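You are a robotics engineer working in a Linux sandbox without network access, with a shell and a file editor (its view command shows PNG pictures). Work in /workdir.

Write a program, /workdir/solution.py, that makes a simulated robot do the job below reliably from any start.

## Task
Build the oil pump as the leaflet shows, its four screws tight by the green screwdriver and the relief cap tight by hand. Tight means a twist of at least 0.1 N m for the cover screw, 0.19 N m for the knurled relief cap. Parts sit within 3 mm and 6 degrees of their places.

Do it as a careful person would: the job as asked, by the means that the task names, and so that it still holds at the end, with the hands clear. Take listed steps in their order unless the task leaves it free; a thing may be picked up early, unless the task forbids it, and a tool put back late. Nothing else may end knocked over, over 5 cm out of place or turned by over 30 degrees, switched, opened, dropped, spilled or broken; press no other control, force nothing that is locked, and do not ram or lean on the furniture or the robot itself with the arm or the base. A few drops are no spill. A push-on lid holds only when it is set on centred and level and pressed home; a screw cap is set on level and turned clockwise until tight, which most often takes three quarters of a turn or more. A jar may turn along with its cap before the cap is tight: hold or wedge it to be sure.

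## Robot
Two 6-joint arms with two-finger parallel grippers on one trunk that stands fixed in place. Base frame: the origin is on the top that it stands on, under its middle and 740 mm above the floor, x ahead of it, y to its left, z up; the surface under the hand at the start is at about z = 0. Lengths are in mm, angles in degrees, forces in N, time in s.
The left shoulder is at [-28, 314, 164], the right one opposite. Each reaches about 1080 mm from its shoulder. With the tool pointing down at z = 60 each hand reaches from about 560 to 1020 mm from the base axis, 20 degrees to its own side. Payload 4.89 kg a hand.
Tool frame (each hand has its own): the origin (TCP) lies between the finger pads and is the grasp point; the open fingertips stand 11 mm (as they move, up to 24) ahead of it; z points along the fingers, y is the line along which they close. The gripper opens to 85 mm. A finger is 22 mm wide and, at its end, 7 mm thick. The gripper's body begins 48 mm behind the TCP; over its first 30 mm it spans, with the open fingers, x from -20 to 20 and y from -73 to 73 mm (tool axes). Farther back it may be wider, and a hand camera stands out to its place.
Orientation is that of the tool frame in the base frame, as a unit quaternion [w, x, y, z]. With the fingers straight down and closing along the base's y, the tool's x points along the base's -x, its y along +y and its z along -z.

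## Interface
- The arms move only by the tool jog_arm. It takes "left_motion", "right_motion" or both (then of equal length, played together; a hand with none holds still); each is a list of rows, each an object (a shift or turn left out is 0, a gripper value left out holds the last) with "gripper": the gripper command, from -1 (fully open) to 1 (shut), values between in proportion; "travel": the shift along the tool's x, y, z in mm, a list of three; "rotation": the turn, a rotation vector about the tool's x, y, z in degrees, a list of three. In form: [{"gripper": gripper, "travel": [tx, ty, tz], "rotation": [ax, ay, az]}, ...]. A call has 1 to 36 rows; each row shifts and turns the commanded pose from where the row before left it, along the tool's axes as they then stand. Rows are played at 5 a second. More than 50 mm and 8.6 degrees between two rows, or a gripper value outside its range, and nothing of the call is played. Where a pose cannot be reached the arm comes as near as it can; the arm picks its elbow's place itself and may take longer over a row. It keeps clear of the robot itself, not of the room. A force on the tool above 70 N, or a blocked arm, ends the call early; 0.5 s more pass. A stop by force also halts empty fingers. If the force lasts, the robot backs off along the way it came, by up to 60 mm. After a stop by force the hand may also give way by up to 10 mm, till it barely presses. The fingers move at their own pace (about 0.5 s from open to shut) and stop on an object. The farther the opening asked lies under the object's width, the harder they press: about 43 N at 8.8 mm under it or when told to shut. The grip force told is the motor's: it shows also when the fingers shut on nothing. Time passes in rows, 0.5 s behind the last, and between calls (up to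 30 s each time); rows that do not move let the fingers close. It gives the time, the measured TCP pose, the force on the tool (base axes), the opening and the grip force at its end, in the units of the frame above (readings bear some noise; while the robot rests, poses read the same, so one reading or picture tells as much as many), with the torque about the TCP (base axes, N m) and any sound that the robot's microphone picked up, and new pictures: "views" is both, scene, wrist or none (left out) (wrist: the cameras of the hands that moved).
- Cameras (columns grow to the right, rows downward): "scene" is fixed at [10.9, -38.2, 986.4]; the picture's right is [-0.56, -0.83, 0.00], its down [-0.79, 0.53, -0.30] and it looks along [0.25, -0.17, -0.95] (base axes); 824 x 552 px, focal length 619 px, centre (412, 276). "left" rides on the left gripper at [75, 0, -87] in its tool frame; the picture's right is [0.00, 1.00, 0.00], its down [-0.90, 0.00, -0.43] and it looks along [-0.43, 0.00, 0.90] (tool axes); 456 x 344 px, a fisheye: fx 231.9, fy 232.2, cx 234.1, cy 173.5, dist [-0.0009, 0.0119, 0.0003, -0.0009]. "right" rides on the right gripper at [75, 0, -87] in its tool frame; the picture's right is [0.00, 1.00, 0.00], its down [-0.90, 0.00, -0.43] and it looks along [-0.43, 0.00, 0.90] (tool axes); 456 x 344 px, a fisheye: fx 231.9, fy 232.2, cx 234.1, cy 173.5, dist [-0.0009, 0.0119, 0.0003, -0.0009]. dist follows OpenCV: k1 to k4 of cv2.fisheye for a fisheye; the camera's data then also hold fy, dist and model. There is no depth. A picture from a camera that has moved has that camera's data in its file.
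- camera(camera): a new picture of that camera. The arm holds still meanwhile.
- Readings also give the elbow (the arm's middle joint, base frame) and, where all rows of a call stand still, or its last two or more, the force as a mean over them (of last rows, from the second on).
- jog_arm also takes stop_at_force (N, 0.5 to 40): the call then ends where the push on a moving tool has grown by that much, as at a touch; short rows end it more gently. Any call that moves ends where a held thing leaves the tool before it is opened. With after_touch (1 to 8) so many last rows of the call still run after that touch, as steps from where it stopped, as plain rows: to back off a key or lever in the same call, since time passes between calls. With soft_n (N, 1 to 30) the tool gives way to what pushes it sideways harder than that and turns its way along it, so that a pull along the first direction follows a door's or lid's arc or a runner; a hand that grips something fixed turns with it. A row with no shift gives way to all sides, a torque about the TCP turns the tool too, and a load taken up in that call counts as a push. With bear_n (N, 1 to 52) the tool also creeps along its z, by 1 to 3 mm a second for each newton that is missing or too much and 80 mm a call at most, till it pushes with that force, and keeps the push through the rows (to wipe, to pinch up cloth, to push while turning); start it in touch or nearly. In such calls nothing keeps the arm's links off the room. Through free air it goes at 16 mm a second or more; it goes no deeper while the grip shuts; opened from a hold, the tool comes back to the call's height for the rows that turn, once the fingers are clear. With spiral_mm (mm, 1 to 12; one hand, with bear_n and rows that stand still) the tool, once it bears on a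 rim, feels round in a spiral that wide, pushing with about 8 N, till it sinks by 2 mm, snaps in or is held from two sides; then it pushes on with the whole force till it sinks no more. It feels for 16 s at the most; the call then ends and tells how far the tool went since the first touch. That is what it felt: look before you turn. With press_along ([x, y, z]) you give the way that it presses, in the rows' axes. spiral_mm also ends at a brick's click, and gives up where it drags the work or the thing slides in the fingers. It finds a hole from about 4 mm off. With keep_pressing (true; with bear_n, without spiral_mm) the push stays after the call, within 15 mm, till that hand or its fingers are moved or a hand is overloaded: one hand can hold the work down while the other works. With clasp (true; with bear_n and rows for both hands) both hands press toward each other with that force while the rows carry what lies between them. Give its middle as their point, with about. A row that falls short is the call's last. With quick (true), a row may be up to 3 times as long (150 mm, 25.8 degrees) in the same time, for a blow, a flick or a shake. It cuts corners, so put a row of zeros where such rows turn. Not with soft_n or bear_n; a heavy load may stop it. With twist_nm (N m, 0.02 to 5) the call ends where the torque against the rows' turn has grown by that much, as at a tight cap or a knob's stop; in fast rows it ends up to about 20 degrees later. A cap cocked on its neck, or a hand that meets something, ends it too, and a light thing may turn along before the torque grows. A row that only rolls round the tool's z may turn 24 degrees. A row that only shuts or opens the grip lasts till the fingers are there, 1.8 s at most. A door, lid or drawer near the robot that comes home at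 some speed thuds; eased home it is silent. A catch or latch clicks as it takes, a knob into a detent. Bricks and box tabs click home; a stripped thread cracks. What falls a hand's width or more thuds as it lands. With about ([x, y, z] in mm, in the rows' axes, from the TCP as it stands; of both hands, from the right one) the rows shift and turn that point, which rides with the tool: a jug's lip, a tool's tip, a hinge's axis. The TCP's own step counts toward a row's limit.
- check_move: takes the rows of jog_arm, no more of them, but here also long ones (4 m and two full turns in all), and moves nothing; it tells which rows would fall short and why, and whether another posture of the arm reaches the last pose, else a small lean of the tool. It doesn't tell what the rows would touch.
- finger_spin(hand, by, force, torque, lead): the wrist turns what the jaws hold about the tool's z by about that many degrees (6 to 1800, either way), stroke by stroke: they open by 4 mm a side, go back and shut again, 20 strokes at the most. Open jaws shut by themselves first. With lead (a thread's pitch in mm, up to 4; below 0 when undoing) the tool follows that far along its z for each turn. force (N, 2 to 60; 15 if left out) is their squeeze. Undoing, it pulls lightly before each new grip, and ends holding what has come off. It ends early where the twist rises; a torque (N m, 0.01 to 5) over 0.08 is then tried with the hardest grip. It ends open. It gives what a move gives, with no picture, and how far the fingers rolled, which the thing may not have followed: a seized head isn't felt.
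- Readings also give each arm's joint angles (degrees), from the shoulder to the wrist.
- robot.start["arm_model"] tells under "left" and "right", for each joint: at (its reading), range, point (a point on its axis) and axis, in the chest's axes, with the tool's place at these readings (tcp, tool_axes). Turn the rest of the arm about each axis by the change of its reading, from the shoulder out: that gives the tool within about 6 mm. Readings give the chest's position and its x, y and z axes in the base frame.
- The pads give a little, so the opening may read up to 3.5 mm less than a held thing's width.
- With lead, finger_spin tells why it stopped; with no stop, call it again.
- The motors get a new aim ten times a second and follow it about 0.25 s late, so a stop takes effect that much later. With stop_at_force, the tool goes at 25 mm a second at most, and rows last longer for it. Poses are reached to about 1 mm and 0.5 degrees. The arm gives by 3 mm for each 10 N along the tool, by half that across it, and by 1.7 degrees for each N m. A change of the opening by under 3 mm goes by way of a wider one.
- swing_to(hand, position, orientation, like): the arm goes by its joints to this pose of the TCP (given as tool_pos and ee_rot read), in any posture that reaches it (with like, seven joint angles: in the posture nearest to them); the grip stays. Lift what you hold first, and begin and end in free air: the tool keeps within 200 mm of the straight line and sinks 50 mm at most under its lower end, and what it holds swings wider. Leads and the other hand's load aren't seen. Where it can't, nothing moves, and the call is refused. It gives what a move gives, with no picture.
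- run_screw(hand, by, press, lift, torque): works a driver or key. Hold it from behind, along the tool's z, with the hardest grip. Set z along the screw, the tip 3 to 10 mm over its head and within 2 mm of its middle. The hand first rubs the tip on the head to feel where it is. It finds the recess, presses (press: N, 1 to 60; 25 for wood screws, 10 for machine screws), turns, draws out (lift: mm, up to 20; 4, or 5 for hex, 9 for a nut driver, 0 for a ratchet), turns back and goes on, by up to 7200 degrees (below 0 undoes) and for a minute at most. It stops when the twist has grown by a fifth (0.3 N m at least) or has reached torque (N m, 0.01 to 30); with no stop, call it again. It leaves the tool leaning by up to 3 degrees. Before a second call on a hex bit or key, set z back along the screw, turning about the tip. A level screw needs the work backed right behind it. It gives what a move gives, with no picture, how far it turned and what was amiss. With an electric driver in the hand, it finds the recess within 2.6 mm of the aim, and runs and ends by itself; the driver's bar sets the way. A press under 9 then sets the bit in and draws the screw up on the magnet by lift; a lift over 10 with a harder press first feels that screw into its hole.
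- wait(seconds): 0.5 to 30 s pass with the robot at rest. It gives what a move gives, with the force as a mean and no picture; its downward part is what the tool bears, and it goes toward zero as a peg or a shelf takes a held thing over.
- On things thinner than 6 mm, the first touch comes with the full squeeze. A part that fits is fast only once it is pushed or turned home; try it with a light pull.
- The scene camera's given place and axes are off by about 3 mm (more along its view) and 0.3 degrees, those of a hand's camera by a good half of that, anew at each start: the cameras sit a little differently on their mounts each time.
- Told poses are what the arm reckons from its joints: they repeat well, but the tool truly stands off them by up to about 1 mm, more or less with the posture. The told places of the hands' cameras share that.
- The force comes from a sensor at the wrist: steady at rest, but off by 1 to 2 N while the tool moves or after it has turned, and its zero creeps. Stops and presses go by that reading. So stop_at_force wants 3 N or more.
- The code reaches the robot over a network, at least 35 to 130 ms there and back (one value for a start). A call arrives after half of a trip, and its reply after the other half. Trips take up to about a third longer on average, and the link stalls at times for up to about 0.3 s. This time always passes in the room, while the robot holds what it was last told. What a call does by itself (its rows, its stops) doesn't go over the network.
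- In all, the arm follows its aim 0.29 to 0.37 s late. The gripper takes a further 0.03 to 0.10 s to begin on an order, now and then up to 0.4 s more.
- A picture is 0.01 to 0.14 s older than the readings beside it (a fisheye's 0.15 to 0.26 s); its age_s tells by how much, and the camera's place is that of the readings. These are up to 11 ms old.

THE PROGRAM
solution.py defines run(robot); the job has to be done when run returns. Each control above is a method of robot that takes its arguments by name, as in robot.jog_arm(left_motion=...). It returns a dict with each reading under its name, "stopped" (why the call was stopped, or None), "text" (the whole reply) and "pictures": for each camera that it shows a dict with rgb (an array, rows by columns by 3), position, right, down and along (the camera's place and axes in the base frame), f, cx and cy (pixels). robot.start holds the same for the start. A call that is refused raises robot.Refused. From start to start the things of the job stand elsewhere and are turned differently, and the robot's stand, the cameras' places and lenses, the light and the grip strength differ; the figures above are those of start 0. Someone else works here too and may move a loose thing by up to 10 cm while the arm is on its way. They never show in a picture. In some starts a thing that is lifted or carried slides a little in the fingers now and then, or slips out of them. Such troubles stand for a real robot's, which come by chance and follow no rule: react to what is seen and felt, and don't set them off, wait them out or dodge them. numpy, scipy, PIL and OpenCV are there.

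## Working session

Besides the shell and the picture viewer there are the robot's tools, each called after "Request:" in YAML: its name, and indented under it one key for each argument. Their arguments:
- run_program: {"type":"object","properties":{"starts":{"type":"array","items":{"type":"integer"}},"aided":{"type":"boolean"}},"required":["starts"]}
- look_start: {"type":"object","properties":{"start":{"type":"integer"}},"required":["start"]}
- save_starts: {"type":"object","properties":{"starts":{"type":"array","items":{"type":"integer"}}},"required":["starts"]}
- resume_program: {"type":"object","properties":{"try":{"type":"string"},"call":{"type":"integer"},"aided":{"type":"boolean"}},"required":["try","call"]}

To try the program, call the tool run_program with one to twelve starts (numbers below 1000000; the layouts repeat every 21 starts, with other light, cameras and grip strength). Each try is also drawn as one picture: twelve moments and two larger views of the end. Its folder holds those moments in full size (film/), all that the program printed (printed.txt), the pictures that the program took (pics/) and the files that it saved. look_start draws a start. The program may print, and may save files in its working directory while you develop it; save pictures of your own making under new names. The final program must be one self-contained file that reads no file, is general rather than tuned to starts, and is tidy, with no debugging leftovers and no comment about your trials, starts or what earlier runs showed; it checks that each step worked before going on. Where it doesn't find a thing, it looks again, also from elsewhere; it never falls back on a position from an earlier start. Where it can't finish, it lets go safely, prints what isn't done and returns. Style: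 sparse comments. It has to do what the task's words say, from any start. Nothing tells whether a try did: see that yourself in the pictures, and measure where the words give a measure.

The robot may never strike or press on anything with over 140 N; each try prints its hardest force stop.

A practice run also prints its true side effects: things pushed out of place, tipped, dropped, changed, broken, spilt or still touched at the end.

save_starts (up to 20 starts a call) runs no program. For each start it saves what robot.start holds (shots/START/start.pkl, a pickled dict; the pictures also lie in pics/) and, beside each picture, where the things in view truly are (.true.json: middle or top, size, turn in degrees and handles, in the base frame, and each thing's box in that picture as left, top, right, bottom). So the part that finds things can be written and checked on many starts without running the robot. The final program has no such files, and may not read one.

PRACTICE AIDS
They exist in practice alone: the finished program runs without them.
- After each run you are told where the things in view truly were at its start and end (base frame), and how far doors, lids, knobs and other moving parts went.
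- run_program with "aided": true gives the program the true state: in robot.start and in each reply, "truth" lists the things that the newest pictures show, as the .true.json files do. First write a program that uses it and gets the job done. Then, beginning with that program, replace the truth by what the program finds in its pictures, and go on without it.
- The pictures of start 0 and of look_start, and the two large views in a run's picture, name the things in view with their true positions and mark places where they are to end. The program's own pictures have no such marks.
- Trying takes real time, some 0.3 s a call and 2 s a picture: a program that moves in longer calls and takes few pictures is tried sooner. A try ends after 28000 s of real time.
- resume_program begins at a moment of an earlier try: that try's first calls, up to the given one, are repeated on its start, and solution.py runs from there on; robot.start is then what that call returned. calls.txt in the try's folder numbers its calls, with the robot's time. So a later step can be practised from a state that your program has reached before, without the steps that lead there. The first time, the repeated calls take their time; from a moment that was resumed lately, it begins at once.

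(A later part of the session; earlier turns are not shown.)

```bash
cd /workdir; cat src/60_handle.py
```

```text
# ---------------------------------------------------------------- keeping track of the parts

MAT_CORNERS = np.array([(-290.0, -385), (290, 420)])


def missing(rig, kind):
    return sum(t.kind == kind for t in rig.things) < COUNTS[kind]


def take_stock(rig, views, low, high):
    """Finds the parts between two corners; where a lost one only may be, it takes a closer look."""
    discover(rig, views, low, high)
    for kind in (k for k in rig.lost if missing(rig, k) and k not in ("driver", *PLATES)):
        guesses = [part.middle for worth, part in hunt(rig, views, kind, low, high) if worth > 0.45]
        for point in guesses[:1] + [p for p in guesses if norm(p - guesses[0]) > 40][:1]:
            closer = look_round(rig, point, 185, 4) + best_views(views, point, 2)
            found = hunt(rig, closer, kind, point[:2] - 35, point[:2] + 35)
            if found and found[0][0] > 0.62:
                rig.things.append(found[0][1])
                break


def survey(rig):
    """Looks over the whole mat and finds the loose parts afresh."""
    views = survey_views(rig)
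    leaflet = next(t for t in rig.things if t.kind == "leaflet")
    leaflet.T = place_leaflet(rig, views)
    for view in views:
        view.backdrop = None
    stale = loose(rig)
    rig.things = [t for t in rig.things if t not in stale]
    take_stock(rig, views, *(MAT_CORNERS + rig.station[:2, 3]))


def search(rig, point, reach):
    """Finds afresh whatever lies within reach of point."""
    low, high = MAT_CORNERS + rig.station[:2, 3]
    centre, views = np.r_[point[:2], 20], []
    offsets = [(0, 0, 0)] + [(x, y, 0) for x, y in ((1, 1), (1, -1), (-1, -1), (-1, 1)) if reach > 70]
    # A fallen driver may stand up on end.
    distance = 180 + 0.5 * reach + 100 * (reach > 70 and missing(rig, "driver"))
    for spot in centre + 0.5 * reach * np.array(offsets):
        spot[:2] = np.clip(spot[:2], low + 40, high - 40)
        views = look_round(rig, spot, distance, 3, views)
    stale = [t for t in loose(rig) if np.abs(t.middle - centre)[:2].max() < reach]
    rig.things = [t for t in rig.things if t not in stale]
    take_stock(rig, views, np.maximum(centre[:2] - reach - 25, low), np.minimum(centre[:2] + reach + 25, high))


def recover(rig, part, point, reaches=(45, 130)):
    """Looks in widening circles for a part that is not where it should be."""
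    rig.things = [t for t in rig.things if t is not part]
    rig.lost[part.kind] = point
    for reach in reaches:
        search(rig, point, reach)
        if not missing(rig, part.kind):
            return
    survey(rig)


def known(rig, kind):
    """The loose parts of a kind; if none is known, they are looked for."""
    def parts():
        return [t for t in loose(rig) if t.kind == kind]

    if not parts() and kind in rig.lost:
        search(rig, rig.lost[kind] + rig.random.uniform(-30, 30, 3), 130)
    if not parts():
        rig.lost.setdefault(kind, rig.station[:3, 3])
        survey(rig)
    if not parts():
        raise Setback(f"no {kind} is to be seen")
    return parts()


def still_there(rig, view, part):
    """Whether the view shows the part where it was; if so, its place is bettered."""
    others = [t for t in loose(rig) if t is not part]
    if colour_match(rig, [view], part, 2.5) < 0.3 * part.quality - 0.1 and support(part, view, pose()[None], others) < 0.16:
        return False
    yaw = 0.01 if upright(part) and part.kind not in PLATES else 1
    fit_edges(part, [view], [0.7, 0.7, 0.01, 0.01, 0.01, yaw], others + fixed(rig))
    return True


def creeps(rig, view, part):
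    """Whether a gear that leans on its teeth is creeping over the mat; if so, it is to be met a little farther on."""
    if part.kind not in GEARS or part.askew or not 25 < angle(part.axis, Z) < 55 or rig.now["time"] > part.found + 30:
        return False
    others = [t for t in loose(rig) if t is not part]
    seen = match(rig, [view], part.kind, part.middle, 35, pose(R=part.T[:3, :3])[None], [lowest(part)], others)
    if seen.quality < 0.3 or norm(seen.middle - part.middle) < 7:
        return False
    part.T = pose(1.35 * (seen.middle - part.middle)) @ part.T
    return True


# ---------------------------------------------------------------- taking and putting

def withdraw(rig, hand, back=35):
    """Takes an empty hand out along its fingers, and a full one straight up."""
    balls, T = rig.hand_balls(hand), rig.aim[hand]
    if height(T, balls) < 100:
        out = T if rig.load[hand] else T @ shift(z=-back)
        rig.line(hand, out, 12)
        stopped = rig.line(hand, raised(out, balls), 15)["stopped"]
        if stopped:
            raise Setback("stopped while lifting: " + stopped)


def sink(rig, hand, T, step, force=6):
    """A guarded move to T that makes up for how far the tool stands beside its aim."""
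    off = (rig.aim[hand] - rig.tool(hand))[:3, 3] * [1, 1, 0]
    touch = rig.line(hand, pose(off) @ T, step, stop_at_force=force)["stopped"]
    if not touch and not rig.reached(hand, T, 5):
        rig.shun(hand, joints(hand, T)[0])
        raise Setback("the arm holds back")
    return touch


def holding(rig, hand):
    return rig.gap(hand) > 3.0


def carried(rig, hand):
    """The hand's load, at the place where it is now."""
    part, held = rig.load[hand]
    part.T = rig.tool(hand) @ held
    return part


def grasp(rig, hand, part, grip, width):
    """Shuts the fingers on the part, which they bring into their middle plane."""
    rig.set_opening(hand, 0)
    if not -min(1.5 + 0.1 * width, 4.5) < rig.gap(hand) - width < 1.2 + 0.06 * width:
        raise Setback(f"the fingers did not shut on the {part.kind}")
    off = inv(rig.tool(hand)) @ part.T @ grip
    rig.load[hand] = part, shift(off[0, 3], 0, off[2, 3]) @ turn(Y, rotvec(off)[1]) @ inv(grip)


def take(rig, move):
    hand, part = move.hand, move.part
    pick = part.T @ move.hold @ move.grip
    rig.flops.append((hand, pick))
    rig.set_opening(hand, min(rig.opening[hand], move.opening))
    rig.go(hand, raised(pick @ shift(z=-35), gripper_balls(move.opening)), [pick @ shift(z=-35), pick], [part])
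    rig.set_opening(hand, move.opening)
    view = snap(rig, hand)
    if not (creeps(rig, view, part) or still_there(rig, view, part)) and rig.now["time"] > part.found + 30:
        rig.flops.pop()
        recover(rig, part, part.middle)
        raise Setback(f"the {part.kind} is not where it was")
    part.T = part.origin = part.T @ move.hold
    pick = part.T @ move.grip
    try:
        feeling = thin(part, move.width)
        if sink(rig, hand, pick @ shift(z=-35), 10, 8) or sink(rig, hand, pick @ shift(z=-4 * feeling), 4, 8):
            raise Setback(f"the fingers met something beside the {part.kind}")
        if feeling and sink(rig, hand, shift(z=-2) @ pick, 0.5, 3.5):
            rig.line(hand, shift(z=0.7) @ rig.tool(hand))
        grasp(rig, hand, part, move.grip, move.width)
    except Setback:
        rig.set_opening(hand, move.opening)
        withdraw(rig, hand)
        recover(rig, part, part.middle)
        raise
    withdraw(rig, hand)
    rig.flops.pop()


def release(rig, hand, width):
    rig.line(hand, rig.tool(hand), 2)
    carried(rig, hand)
    rig.load[hand] = None
    rig.set_opening(hand, width + 7)
    withdraw(rig, hand)


def fingers(rig, hand):
    tip, y = fingertip(rig.gap(hand)), rig.gap(hand) / 2
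    return Thing("fingers", rig.tool(hand), [slab(11, 4, tip - 40, tip, 0, side * (y + 4), 0) for side in (-1, 1)]
                 + [slab(20, 70, -90, tip - 40 - 22), *(slab(14, 14, -60, tip - 38, 0, s * (y + 17)) for s in (-1, 1))])


def unmasked(view):
    view = copy.copy(view)
    view.free = np.ones(view.shape, bool)
    return view


def hover(rig, hand, goal):
    """Carries the load to above goal; gives a picture from there."""
    T = goal @ inv(rig.load[hand][1])
    rig.go(hand, raised(T, rig.hand_balls(hand), 100), [T], [t for t in rig.things if t.built or t.kind == "base"])
    view = snap(rig, hand)
    if not holding(rig, hand):
        raise Setback("the load has slipped out")
    part = carried(rig, hand)
    if part.kind != "driver":
        fit_edges(part, [unmasked(view)], [0.7, 0.2, 0.3, 0.1, 0.2, 0.1], [fingers(rig, hand)], rig.tool(hand))
        rig.load[hand] = part, inv(rig.tool(hand)) @ part.T
    return view


def set_down(rig, hand, goal):
    hover(rig, hand, goal)
    part, held = rig.load[hand]
    T = goal @ inv(held)
    if not sink(rig, hand, shift(z=12) @ T, 5):
        sink(rig, hand, shift(z=-4) @ T, 1.0, 4)
    if not holding(rig, hand):
        raise Setback("the load has slipped out")
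    release(rig, hand, rig.gap(hand))
    recover(rig, part, part.middle, (max(45, 0.6 * part.radius), 130))


def free_spots(rig, part):
    """Places on the mat with room round them, apart from each other, the nearest and roomiest first."""
    spots = carry(rig.station, lattice((-190, -300), (150, 260), 20, 12).reshape(-1, 3))
    room = np.min([t.distance(spots) for t in rig.things if t is not part], 0) - part.high[:2].max()
    feet = np.min([norm((spots - SHOULDER * m)[:, :2]) for m in MIRROR.values()], 0) - 110
    cost = norm(spots - part.middle) / 300 + 25 / np.clip(room, 1, 80) + 100 * ((room < 25) | (feet < 60))
    cost += 60 / np.clip(np.minimum(rig.room_distance(spots + 188 * Z, reach=200), feet), 10, 200)
    chosen = []
    for i in np.argsort(cost):
        if cost[i] < 50 and all(norm(spots[i] - spots[j]) > 50 for j in chosen):
            chosen.append(i)
    return [(cost[i], pose(spots[i] * [1, 1, 0])) for i in chosen]


def resting(part, spot, attitude):
    """The part's pose with its middle over spot, lying on the mat in that attitude."""
    model = Thing(part.kind, pose(R=attitude[:3, :3]))
    return spot @ shift(*-model.middle[:2], -lowest(model)) @ model.T


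def restings(kind):
    """The attitudes in which a part may be put down, as (cost, attitude)."""
    usual, *lying = attitudes(kind)
    groups = [usual] + (lying[2:] if kind in GEARS else lying[:1])
    return [(max(5 * i - 4, 0), T) for i, group in enumerate(groups) for T in group[::3 if kind == "driver" else 2]]


def free_places(rig, part, ways, count, distance=0):
    """Poses with room round them, as (cost, pose), on count spots of the mat that are that far away if possible."""
    low, high = MAT_CORNERS + rig.station[:2, 3]
    spine, found = np.linspace(0, part.length, 9)[:, None] * Z, []
    for cost, spot in sorted(free_spots(rig, part), key=lambda spot: norm((spot[1][:3, 3] - part.middle)[:2]) < distance):
        places = np.array([resting(part, spot, T) for _, T in ways])
        points = np.array([carry(T, spine) for T in places])
        room = [t.distance(points) for t in rig.things if t is not part]
        room += [norm((points - SHOULDER * m)[..., :2]) - 80 for m in MIRROR.values()]
        room.append(np.minimum(points[..., :2] - low, high - points[..., :2]).min(-1))
        good = np.flatnonzero(np.min(room, (0, 2)) > part.high[:2].max() + 8)
        if len(good):
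            found.append([(cost + ways[i][0], places[i]) for i in good])
        if len(found) == count:
            break
    return sum(found, [])


def plan_standing(rig, part, goals):
    """A move that stands the part on a free spot from which it can be taken to goals."""
    spots, was = [], part.T
    for cost, T in free_spots(rig, part)[:14]:
        part.T = T
        onward = len(spots) < 5 and plan_move(rig, part, goals, 5.1)
        if onward:
            spots.append((cost + onward.cost, T))
    part.T = was
    return plan_move(rig, part, spots) if spots else None


def regrasp_costs(rig, part, places):
    """What the surest grasp would cost with the part at each of the places."""
    if part.kind == "driver":
        return np.where(access(rig, "right", places @ HANDLE_GRIP, 33, 50, part, CRUISE + 6) > 3, 0, 20)
    costs = np.full(len(places), 10.0)
    for cost, width, group in itertools.takewhile(lambda group: group[0] < 7, grips(part.kind)):
        for hand, grip in itertools.product(HANDS, group):
            picks = (shift(z=1.5 * (width < 12)) @ places[:, None] @ spins(part.kind, 90) @ grip).reshape(-1, 4, 4)
            rows = from_above(picks, True)
            rows = rows[costs[rows * len(places) // len(picks)] > cost]
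            if len(rows):
                costs[rows[access(rig, hand, picks[rows], width, width + 9, part) > 1.2] * len(places) // len(picks)] = cost
    return costs


def makeshifts(part):
    """Attitudes in which a part may be let go if it cannot be put down at rest, as (cost, attitude)."""
    slants = [turn(Y, 76), turn(Y, 64)] if part.kind == "driver" else [part.T]
    return [(20 + 5 * i, turn(Z, a) @ T) for i, T in enumerate(slants) for a in range(0, 360, 30)]


def plan_laying(rig, part, distance=60):
    """A move that gets the part out into the open, that far away at least, standing or lying."""
    for ways, drop in ((restings(part.kind), 0), (restings(part.kind), 6), (makeshifts(part), 2)):
        goals = free_places(rig, part, ways, 8 if part.kind == "driver" else 3, distance)
        if goals:
            tolls, places = map(np.array, zip(*goals))
            tolls = tolls + drop + regrasp_costs(rig, part, places)
            move = plan_move(rig, part, list(zip(tolls, shift(z=drop) @ places)), step=5)
            if move:
                return move
    return None


def plan_clearing(rig, part):
    """A move that takes a neighbour out of the way."""
    near = [t for t in loose(rig) if t is not part and t.kind != "driver" and gap_to(part, [t]) < 70]
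    for other in sorted(near, key=lambda t: gap_to(part, [t]))[:3]:
        move = plan_laying(rig, other, 170)
        if move:
            return move
    return None


def drag_ways(rig, part):
    """Shifts along which the part is free to slide, those that leave it best to grasp first."""
    others, skin = [t for t in rig.things if t is not part], carry(part.T, part.skin(5)) + 1.5 * Z
    ways = np.array([carry(turn(Z, a), far * X) for a in range(0, 360, 15) for far in (28, 50)])
    snags = depth(others, skin + np.linspace(0.1, 1, 10)[:, None, None, None] * ways[:, None]).max((0, 2))
    room = np.minimum(rig.room_distance(part.middle + ways + 25 * Z, [part]), 30)
    feet = np.min([norm((part.middle + ways - SHOULDER * m)[:, :2]) for m in MIRROR.values()], 0)
    cost = regrasp_costs(rig, part, np.array([pose(way) @ part.T for way in ways])) + 3 * np.maximum(snags, 0)
    return ways[np.argsort(cost - 0.1 * room - 0.03 * np.minimum(feet, 220) + rig.random.uniform(0, 1.5, len(ways)))]


def drag_out(rig, part):
    """Draws a part that no hand can grasp toward open ground, under the shut fingertips; tells if that was possible."""
    balls = gripper_balls(0)
    size = (part.high - part.low) * (part.high - part.low == (part.high - part.low).max())
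    plumbs = part.middle + np.outer((0, 0.3, -0.3), part.T[:3, :3] @ size)[:, None] + np.arange(110, -30, -0.5)[:, None] * Z
    tops = [plumb[np.argmax(part.distance(plumb) < 0)] for plumb in plumbs]
    tips = np.array([turn(Z, yaw) @ turn(Y, lean) @ DOWN @ shift(x=11 * np.sign(lean), z=-fingertip(0))
                     for lean in (0, 20, -20, 40, -40) for yaw in range(0, 360, 30)])
    for way, top, hand in itertools.product(drag_ways(rig, part)[:6], rig.random.permutation(tops), HANDS):
        tools = pose(top) @ tips
        spare = spare_room(rig, hand, [(pose(p) @ tools, balls) for p in (0 * Z, way / 2, way, 60 * Z)], [part])
        T = tools[np.argmax(np.where(spare > 1, np.minimum(spare, 6) - 20 * tools[:, 2, 2], -99))]
        if spare.max() > 1 and rig.way_for(hand, [T], [part]):
            rig.go(hand, raised(shift(z=25) @ T, rig.hand_balls(hand)), [T], [part])
            rig.set_opening(hand, 0)
            if sink(rig, hand, shift(z=10) @ T, 4) or sink(rig, hand, shift(z=-3) @ T, 1.5, 4):
                rig.line(hand, pose(way - 1.5 * Z) @ rig.tool(hand), 4, stop_at_force=20)
            rig.line(hand, shift(z=15) @ rig.tool(hand), 5)
            withdraw(rig, hand)
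            recover(rig, part, part.middle + way / 2, (62, 130))
            return True
    return False


def asides(rig, hand):
    """Poses on the mat, apart from each other, in which the present grip can leave the load."""
    part, held = carried(rig, hand), rig.load[hand][1]
    width, offered = rig.gap(hand), []
    for _, T in sorted(free_places(rig, part, restings(part.kind) + makeshifts(part), 12), key=lambda place: place[0]):
        targets = T @ spins(part.kind)
        targets = targets[from_above(targets @ inv(held), False)]
        if len(targets) and all(norm(T[:2, 3] - p) > 70 for p in offered):
            spare = access(rig, hand, shift(z=width < 12) @ targets @ inv(held), width, width + 7, part)
            if spare.max() > 0.3:
                offered.append(T[:2, 3])
                yield targets[spare.argmax()]


def let_down(rig, hand):
    """Lowers the load on the spot, as far as the arm has room, and lets it go."""
    part, T = rig.load[hand][0], rig.aim[hand]
    poses = np.array([shift(z=-depth) @ T for depth in np.arange(0, max(height(T, rig.hand_balls(hand)), 0) + 5, 4)])
    spare = rig.clearance(hand, joints(hand, poses), rig.hand_balls(hand, load=None))
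    rig.line(hand, poses[np.argmax(np.r_[spare[1:], -99] < min(spare[0], 0))], 5, stop_at_force=6)
    release(rig, hand, rig.gap(hand))
    recover(rig, part, part.middle, (130,))


def put_aside(rig, hand):
    """Sets the load down: on the mat, or else where it came from, or else right here."""
    for goal in itertools.chain(itertools.islice(asides(rig, hand), 3), [rig.load[hand][0].origin]):
        try:
            return set_down(rig, hand, goal)
        except Setback:
            if not (rig.load[hand] and holding(rig, hand)):
                raise
            withdraw(rig, hand)
    let_down(rig, hand)


def tidy_up(rig):
    """After a setback: sets down any part in the hands, and looks for whatever has fallen."""
    fallen = []
    for hand in HANDS:
        try:
            withdraw(rig, hand)
        except Setback:
            if rig.load[hand] and not wielded(rig, hand):
                fallen.append(carried(rig, hand))
                release(rig, hand, rig.gap(hand))
        if rig.load[hand] and not holding(rig, hand):
            fallen.append(carried(rig, hand))
            rig.load[hand] = None
        rig.things = [t for t in rig.things if t not in fallen]
    for hand in HANDS:
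        if rig.load[hand] and not wielded(rig, hand):
            put_aside(rig, hand)
    for part in fallen:
        recover(rig, part, part.middle, (130,))
```

```bash
cd /workdir; ls runs/036_start77 runs/036_start77/film; cut -c1-230 runs/036_start77/calls.txt | sed -n 1,150p
```

```text
runs/036_start77:
calls.txt
film
film.png
pics
printed.txt
solution.py

runs/036_start77/film:
00_0s.png
01_36s.png
02_80s.png
03_129s.png
04_183s.png
05_281s.png
06_393s.png
07_552s.png
08_774s.png
09_914s.png
10_1077s.png
11_1197s.png
1 2.4 s jog_arm
2 3.5 s wait
3 3.5 s camera
4 7.4 s jog_arm
5 8.5 s wait
6 8.6 s camera
7 12.0 s jog_arm
8 13.1 s wait
9 13.2 s camera
10 17.5 s jog_arm
11 18.6 s wait
12 18.6 s camera
13 21.7 s jog_arm
14 25.4 s jog_arm
15 26.9 s jog_arm
16 28.0 s wait
17 28.1 s camera
18 29.5 s jog_arm
19 30.5 s jog_arm
20 36.3 s jog_arm
21 37.4 s wait
22 37.5 s camera
23 40.9 s jog_arm
24 42.0 s wait
25 42.1 s camera
26 46.5 s jog_arm
27 50.4 s jog_arm
28 54.0 s jog_arm
29 55.8 s jog_arm
30 63.0 s jog_arm
31 64.1 s wait
32 64.2 s camera
33 74.5 s jog_arm
34 78.5 s jog_arm
35 79.6 s wait
36 79.7 s camera
37 82.4 s jog_arm
38 83.5 s wait
39 83.6 s camera
40 85.4 s jog_arm
41 86.5 s wait
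42 86.6 s camera
43 88.8 s jog_arm
44 89.9 s wait
45 90.0 s camera
46 95.2 s jog_arm
47 96.3 s wait
48 96.4 s camera
49 99.0 s jog_arm
50 100.1 s wait
51 100.2 s camera
52 104.9 s jog_arm
53 106.0 s wait
54 106.0 s camera
55 108.9 s jog_arm
56 110.0 s wait
57 110.1 s camera
58 115.3 s jog_arm
59 116.4 s wait
60 116.5 s camera
61 119.4 s jog_arm
62 120.5 s wait
63 120.6 s camera
64 121.8 s jog_arm
65 125.0 s jog_arm
66 126.1 s wait
67 126.2 s camera
68 128.8 s jog_arm
69 129.9 s wait
70 130.0 s camera
71 133.9 s jog_arm
72 135.0 s wait
73 135.1 s camera
74 138.1 s jog_arm
75 139.2 s wait
76 139.3 s camera
77 141.3 s jog_arm
78 142.4 s wait
79 142.5 s camera
80 145.2 s jog_arm
81 146.2 s wait
82 146.3 s camera
83 151.4 s jog_arm
84 152.5 s wait
85 152.6 s camera
86 155.4 s jog_arm
87 156.5 s wait
88 156.6 s camera
89 159.2 s jog_arm
90 160.3 s wait
91 160.4 s camera
92 162.8 s jog_arm
93 163.9 s wait
94 164.0 s camera
95 166.0 s jog_arm
96 167.1 s wait
97 167.2 s camera
98 172.3 s jog_arm
99 173.4 s wait
100 173.5 s camera
101 175.9 s jog_arm
102 177.0 s wait
103 177.1 s camera
104 178.4 s jog_arm
105 183.4 s jog_arm
106 184.5 s jog_arm
107 185.6 s wait
108 185.7 s camera
109 190.7 s jog_arm
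110 191.8 s wait
111 191.9 s camera
112 193.8 s jog_arm
113 194.9 s wait
114 195.0 s camera
115 198.4 s jog_arm
116 199.5 s wait
117 199.6 s camera
118 203.1 s jog_arm
119 204.2 s wait
120 204.2 s camera
121 205.6 s jog_arm
122 207.7 s jog_arm
123 208.8 s wait
124 208.9 s camera
125 213.2 s jog_arm
126 214.3 s wait
127 214.4 s camera
128 219.2 s jog_arm
129 220.3 s wait
130 220.4 s camera
131 252.2 s jog_arm
132 253.5 s jog_arm
133 258.0 s jog_arm
134 259.2 s jog_arm
135 260.3 s wait
136 260.4 s camera
137 262.0 s jog_arm
138 264.6 s jog_arm
139 266.0 s jog_arm
140 267.1 s jog_arm
141 269.0 s jog_arm
142 271.2 s jog_arm
143 272.3 s wait
144 272.4 s camera
145 276.0 s jog_arm
146 277.8 s jog_arm
147 281.4 s jog_arm
148 282.4 s jog_arm
149 283.8 s jog_arm
150 285.1 s jog_arm
```

```bash
cd /workdir; cat /tmp/cs.py; awk '{printf "%s:%s:%s  ", $1,$2,$4; if (NR%8==0) print ""}' runs/036_start77/calls.txt | sed -n 17,75p
```

```text
import json,glob,os,sys,numpy as np,cv2
run=sys.argv[1];a,b=map(int,sys.argv[2:4]);skip=int(sys.argv[4]) if len(sys.argv)>4 else 1
calls=[l.split() for l in open(f'/workdir/runs/{run}/calls.txt')]
cams=[c for c in calls if c[-1]=='camera']
fs=[f for f in sorted(glob.glob(f'/workdir/runs/{run}/pics/*.png'),key=lambda f:int(os.path.basename(f).split('_')[0])) if not os.path.basename(f).startswith('000')]
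ims=[]
for c,f in zip(cams,fs):
    if a<=int(c[0])<=b:
        im=cv2.imread(f);im=cv2.resize(im[40:344,70:400],None,fx=1.2,fy=1.2,interpolation=cv2.INTER_CUBIC);cv2.putText(im,c[0]+' '+c[1]+' '+os.path.basename(f)[:-4],(5,20),0,.6,(0,255,255),2);ims.append(im)
ims=ims[::skip][:12];print(len(ims))
while len(ims)%4: ims.append(ims[0]*0)
cv2.imwrite('/tmp/o.png',np.vstack([np.hstack(ims[i:i+4]) for i in range(0,len(ims),4)]))
129:220.3:wait  130:220.4:camera  131:252.2:jog_arm  132:253.5:jog_arm  133:258.0:jog_arm  134:259.2:jog_arm  135:260.3:wait  136:260.4:camera  
137:262.0:jog_arm  138:264.6:jog_arm  139:266.0:jog_arm  140:267.1:jog_arm  141:269.0:jog_arm  142:271.2:jog_arm  143:272.3:wait  144:272.4:camera  
145:276.0:jog_arm  146:277.8:jog_arm  147:281.4:jog_arm  148:282.4:jog_arm  149:283.8:jog_arm  150:285.1:jog_arm  151:286.1:jog_arm  152:287.9:jog_arm  
153:289.3:jog_arm  154:292.5:jog_arm  155:293.7:jog_arm  156:294.6:jog_arm  157:296.1:jog_arm  158:298.5:jog_arm  159:299.8:jog_arm  160:300.9:wait  
161:301.0:camera  162:302.7:jog_arm  163:305.2:jog_arm  164:306.6:jog_arm  165:307.6:jog_arm  166:309.5:jog_arm  167:311.4:jog_arm  168:312.5:wait  
169:312.6:camera  170:316.1:jog_arm  171:317.9:jog_arm  172:319.9:jog_arm  173:321.6:jog_arm  174:323.0:jog_arm  175:323.9:jog_arm  176:325.5:jog_arm  
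177:326.9:jog_arm  178:327.8:jog_arm  179:328.9:jog_arm  180:330.2:jog_arm  181:333.6:jog_arm  182:334.7:jog_arm  183:335.7:jog_arm  184:337.3:jog_arm  
185:338.6:jog_arm  186:340.9:jog_arm  187:342.7:jog_arm  188:343.8:wait  189:344.0:camera  190:346.5:jog_arm  191:349.1:jog_arm  192:350.8:jog_arm  
193:351.8:jog_arm  194:353.8:jog_arm  195:355.4:jog_arm  196:356.5:wait  197:356.6:camera  198:359.0:jog_arm  199:360.6:jog_arm  200:366.9:jog_arm  
201:367.9:jog_arm  202:369.5:jog_arm  203:370.8:jog_arm  204:371.8:jog_arm  205:373.0:jog_arm  206:374.4:jog_arm  207:377.5:jog_arm  208:378.6:jog_arm  
209:379.8:jog_arm  210:393.1:jog_arm  211:398.0:jog_arm  212:404.0:jog_arm  213:405.2:jog_arm  214:406.3:wait  215:406.4:camera  216:408.5:jog_arm  
217:411.1:jog_arm  218:412.4:jog_arm  219:413.4:jog_arm  220:415.4:jog_arm  221:416.6:jog_arm  222:421.6:jog_arm  223:422.7:wait  224:422.8:camera  
225:427.2:jog_arm  226:431.3:jog_arm  227:432.2:jog_arm  228:433.8:jog_arm  229:435.1:jog_arm  230:436.5:jog_arm  231:443.0:jog_arm  232:447.4:jog_arm  
233:448.8:jog_arm  234:449.9:wait  235:450.0:camera  236:454.5:jog_arm  237:455.6:wait  238:455.7:camera  239:458.6:jog_arm  240:459.6:wait  
241:459.7:camera  242:463.5:jog_arm  243:464.7:jog_arm  244:469.2:jog_arm  245:470.4:jog_arm  246:471.5:wait  247:471.6:camera  248:474.6:jog_arm  
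249:477.2:jog_arm  250:478.6:jog_arm  251:479.5:jog_arm  252:481.5:jog_arm  253:482.8:jog_arm  254:486.5:jog_arm  255:487.7:jog_arm  256:488.8:wait  
257:488.9:camera  258:492.2:jog_arm  259:493.8:jog_arm  260:498.1:jog_arm  261:499.1:jog_arm  262:500.6:jog_arm  263:502.0:jog_arm  264:503.0:jog_arm  
265:504.2:jog_arm  266:506.8:jog_arm  267:508.2:jog_arm  268:511.4:jog_arm  269:512.5:jog_arm  270:513.5:jog_arm  271:514.9:jog_arm  272:516.7:jog_arm  
273:518.0:jog_arm  274:519.1:wait  275:519.2:camera  276:520.6:jog_arm  277:523.2:jog_arm  278:524.6:jog_arm  279:525.5:jog_arm  280:527.5:jog_arm  
281:529.4:jog_arm  282:530.5:wait  283:530.5:camera  284:534.0:jog_arm  285:535.8:jog_arm  286:537.6:jog_arm  287:538.9:jog_arm  288:540.1:jog_arm  
289:542.2:jog_arm  290:543.3:jog_arm  291:544.9:jog_arm  292:547.0:jog_arm  293:548.1:jog_arm  294:549.1:jog_arm  295:551.2:jog_arm  296:552.4:jog_arm  
297:553.5:jog_arm  298:555.6:jog_arm  299:556.8:jog_arm  300:558.0:jog_arm  301:560.2:jog_arm  302:561.9:jog_arm  303:566.8:jog_arm  304:568.3:jog_arm  
305:570.0:jog_arm  306:574.8:jog_arm  307:591.8:jog_arm  308:604.3:jog_arm  309:605.2:jog_arm  310:606.8:jog_arm  311:608.8:jog_arm  312:609.8:wait  
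313:609.9:camera  314:614.3:jog_arm  315:618.5:jog_arm  316:619.5:jog_arm  317:620.8:jog_arm  318:622.2:jog_arm  319:623.1:jog_arm  320:624.8:jog_arm  
321:626.4:jog_arm  322:627.5:wait  323:627.5:camera  324:632.9:jog_arm  325:634.0:wait  326:634.0:camera  327:638.3:jog_arm  328:639.4:wait  
329:639.5:camera  330:642.8:jog_arm  331:644.9:jog_arm  332:646.0:jog_arm  333:647.1:wait  334:647.2:camera  335:648.6:jog_arm  336:651.1:jog_arm  
337:652.5:jog_arm  338:653.5:jog_arm  339:655.4:jog_arm  340:657.3:jog_arm  341:658.4:wait  342:658.5:camera  343:662.0:jog_arm  344:663.5:jog_arm  
345:665.5:jog_arm  346:666.8:jog_arm  347:668.0:jog_arm  348:670.0:jog_arm  349:671.1:jog_arm  350:672.7:jog_arm  351:674.8:jog_arm  352:676.0:jog_arm  
353:676.9:jog_arm  354:679.2:jog_arm  355:680.4:jog_arm  356:681.5:jog_arm  357:683.7:jog_arm  358:684.9:jog_arm  359:686.2:jog_arm  360:688.5:jog_arm  
361:690.3:jog_arm  362:695.1:jog_arm  363:705.0:jog_arm  364:706.6:jog_arm  365:708.3:jog_arm  366:713.1:jog_arm  367:714.0:jog_arm  368:715.6:jog_arm  
369:717.6:jog_arm  370:718.7:wait  371:718.8:camera  372:723.2:jog_arm  373:726.3:jog_arm  374:727.2:jog_arm  375:728.6:jog_arm  376:730.0:jog_arm  
377:730.9:jog_arm  378:732.6:jog_arm  379:734.2:jog_arm  380:735.3:wait  381:735.4:camera  382:740.7:jog_arm  383:741.8:wait  384:741.8:camera  
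385:746.1:jog_arm  386:747.2:wait  387:747.3:camera  388:751.2:jog_arm  389:753.4:jog_arm  390:754.5:jog_arm  391:755.6:wait  392:755.7:camera  
393:757.9:jog_arm  394:760.5:jog_arm  395:761.8:jog_arm  396:762.8:jog_arm  397:764.8:jog_arm  398:769.9:jog_arm  399:770.9:wait  400:771.0:camera  
401:774.5:jog_arm  402:776.0:jog_arm  403:777.5:jog_arm  404:778.6:jog_arm  405:779.8:jog_arm  406:781.5:jog_arm  407:782.7:jog_arm  408:784.3:jog_arm  
409:786.0:jog_arm  410:787.2:jog_arm  411:788.2:jog_arm  412:790.0:jog_arm  413:791.2:jog_arm  414:792.4:jog_arm  415:794.3:jog_arm  416:795.5:jog_arm  
417:796.7:jog_arm  418:798.6:jog_arm  419:800.4:jog_arm  420:805.1:jog_arm  421:822.1:jog_arm  422:823.6:jog_arm  423:825.3:jog_arm  424:830.1:jog_arm  
425:837.8:jog_arm  426:839.4:jog_arm  427:840.3:jog_arm  428:841.9:jog_arm  429:850.1:jog_arm  430:851.7:jog_arm  431:852.8:wait  432:852.9:camera  
433:857.3:jog_arm  434:859.2:jog_arm  435:860.2:jog_arm  436:861.5:jog_arm  437:862.9:jog_arm  438:863.9:jog_arm  439:866.3:jog_arm  440:867.9:jog_arm  
441:869.0:wait  442:869.1:camera  443:873.6:jog_arm  444:874.7:wait  445:874.8:camera  446:877.5:jog_arm  447:878.6:wait  448:878.7:camera  
449:884.7:jog_arm  450:889.3:jog_arm  451:890.4:jog_arm  452:891.5:wait  453:891.6:camera  454:894.4:jog_arm  455:896.6:jog_arm  456:897.7:jog_arm  
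457:899.1:jog_arm  458:900.5:jog_arm  459:903.3:jog_arm  460:904.8:jog_arm  461:905.9:wait  462:906.0:camera  463:910.5:jog_arm  464:911.6:wait  
465:911.7:camera  466:914.4:jog_arm  467:915.5:wait  468:915.6:camera  469:918.9:jog_arm  470:919.8:jog_arm  471:927.0:jog_arm  472:929.4:jog_arm  
473:930.6:jog_arm  474:931.7:wait  475:931.8:camera  476:934.3:jog_arm  477:936.7:jog_arm  478:937.9:jog_arm  479:939.2:jog_arm  480:940.4:jog_arm  
481:943.5:jog_arm  482:945.1:jog_arm  483:946.2:wait  484:946.3:camera  485:950.2:jog_arm  486:951.2:wait  487:951.3:camera  488:954.8:jog_arm  
489:955.9:wait  490:956.0:camera  491:959.4:jog_arm  492:960.4:jog_arm  493:970.9:jog_arm  494:976.0:jog_arm  495:977.1:jog_arm  496:978.2:wait  
497:978.3:camera  498:981.1:jog_arm  499:983.4:jog_arm  500:984.5:jog_arm  501:985.9:jog_arm  502:987.2:jog_arm  503:989.9:jog_arm  504:991.5:jog_arm  
505:992.5:wait  506:992.6:camera  507:997.1:jog_arm  508:998.2:wait  509:998.3:camera  510:1001.0:jog_arm  511:1002.1:wait  512:1002.2:camera  
513:1005.7:jog_arm  514:1006.7:jog_arm  515:1017.9:jog_arm  516:1020.3:jog_arm  517:1021.5:jog_arm  518:1022.6:wait  519:1022.7:camera  520:1025.3:jog_arm  
521:1027.7:jog_arm  522:1028.8:jog_arm  523:1030.2:jog_arm  524:1031.3:jog_arm  525:1034.4:jog_arm  526:1036.4:jog_arm  527:1037.5:wait  528:1037.6:camera  
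529:1041.5:jog_arm  530:1042.6:wait  531:1042.7:camera  532:1046.2:jog_arm  533:1047.3:wait  534:1047.4:camera  535:1050.5:jog_arm  536:1051.4:jog_arm  
537:1063.0:jog_arm  538:1067.5:jog_arm  539:1068.6:jog_arm  540:1069.7:wait  541:1069.8:camera  542:1072.2:jog_arm  543:1074.8:jog_arm  544:1076.0:jog_arm  
545:1077.3:jog_arm  546:1078.5:jog_arm  547:1079.8:jog_arm  548:1081.4:jog_arm  549:1082.5:wait  550:1082.6:camera  551:1085.5:jog_arm  552:1086.6:wait  
553:1086.8:camera  554:1093.8:jog_arm  555:1094.8:wait  556:1094.9:camera  557:1098.6:jog_arm  558:1099.6:jog_arm  559:1111.3:jog_arm  560:1113.8:jog_arm  
561:1114.9:jog_arm  562:1116.0:wait  563:1116.1:camera  564:1118.7:jog_arm  565:1121.0:jog_arm  566:1122.2:jog_arm  567:1123.5:jog_arm  568:1124.7:jog_arm  
569:1127.8:jog_arm  570:1129.7:jog_arm  571:1130.8:wait  572:1130.9:camera  573:1134.8:jog_arm  574:1135.9:wait  575:1136.0:camera  576:1139.5:jog_arm  
577:1140.5:wait  578:1140.6:camera  579:1144.3:jog_arm  580:1145.2:jog_arm  581:1156.8:jog_arm  582:1161.2:jog_arm  583:1162.3:jog_arm  584:1163.4:wait  
585:1163.5:camera  586:1165.8:jog_arm  587:1168.5:jog_arm  588:1169.6:jog_arm  589:1171.0:jog_arm  590:1172.1:jog_arm  591:1173.4:jog_arm  592:1175.0:jog_arm  
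593:1176.1:wait  594:1176.2:camera  595:1179.0:jog_arm  596:1180.1:wait  597:1180.2:camera  598:1187.2:jog_arm  599:1188.3:wait  600:1188.4:camera  
```

View /workdir/runs/036_start77/film.png

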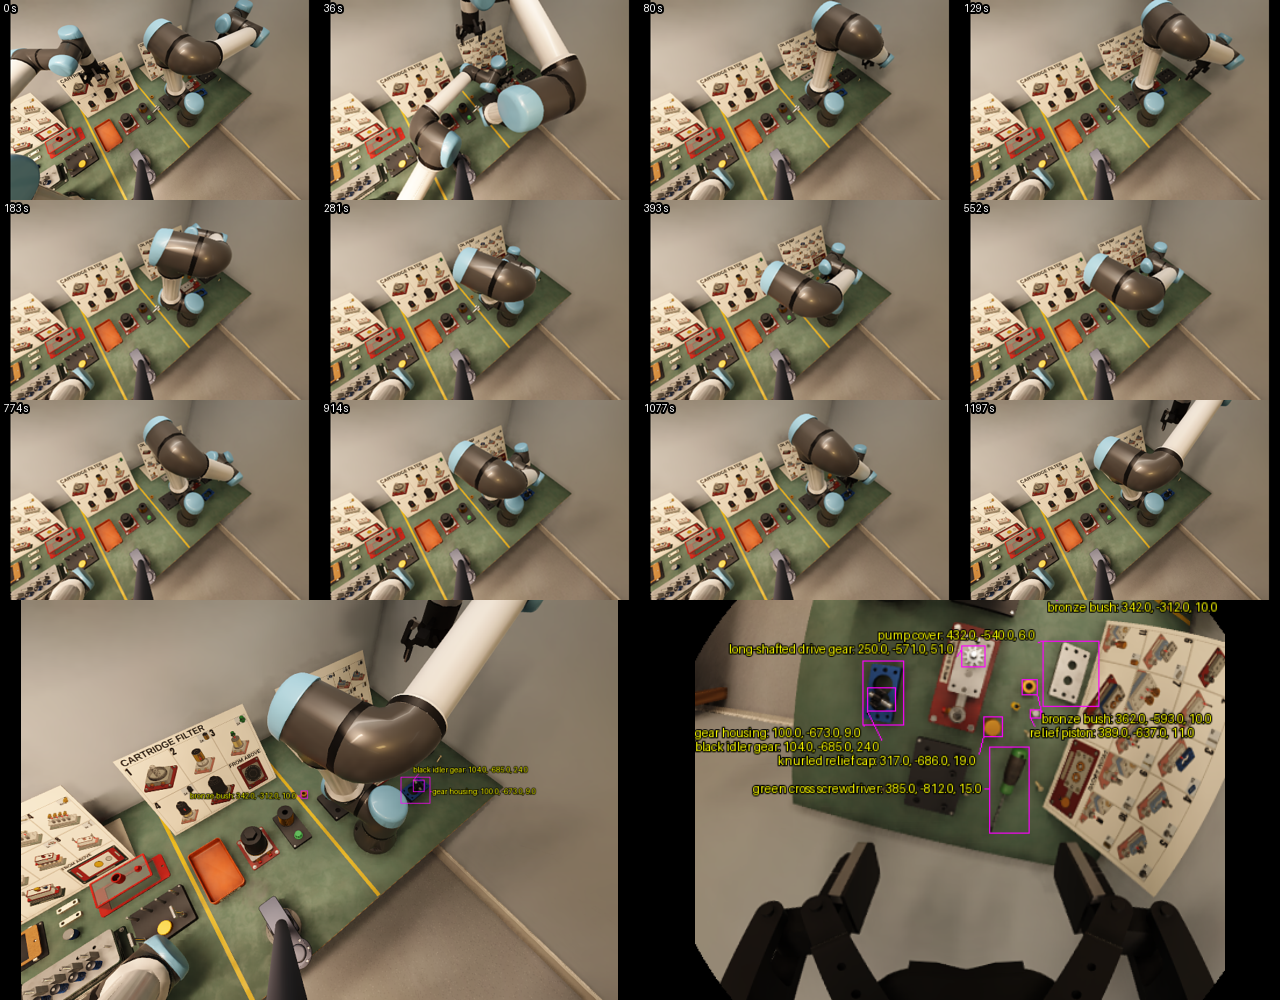

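```bash
cd /workdir; python3 /tmp/cs.py 036_start77 185 325; cp /tmp/o.png /tmp/o1.png; python3 /tmp/cs.py 036_start77 326 455; cp /tmp/o.png /tmp/o2.png
```

```text
12
12
```

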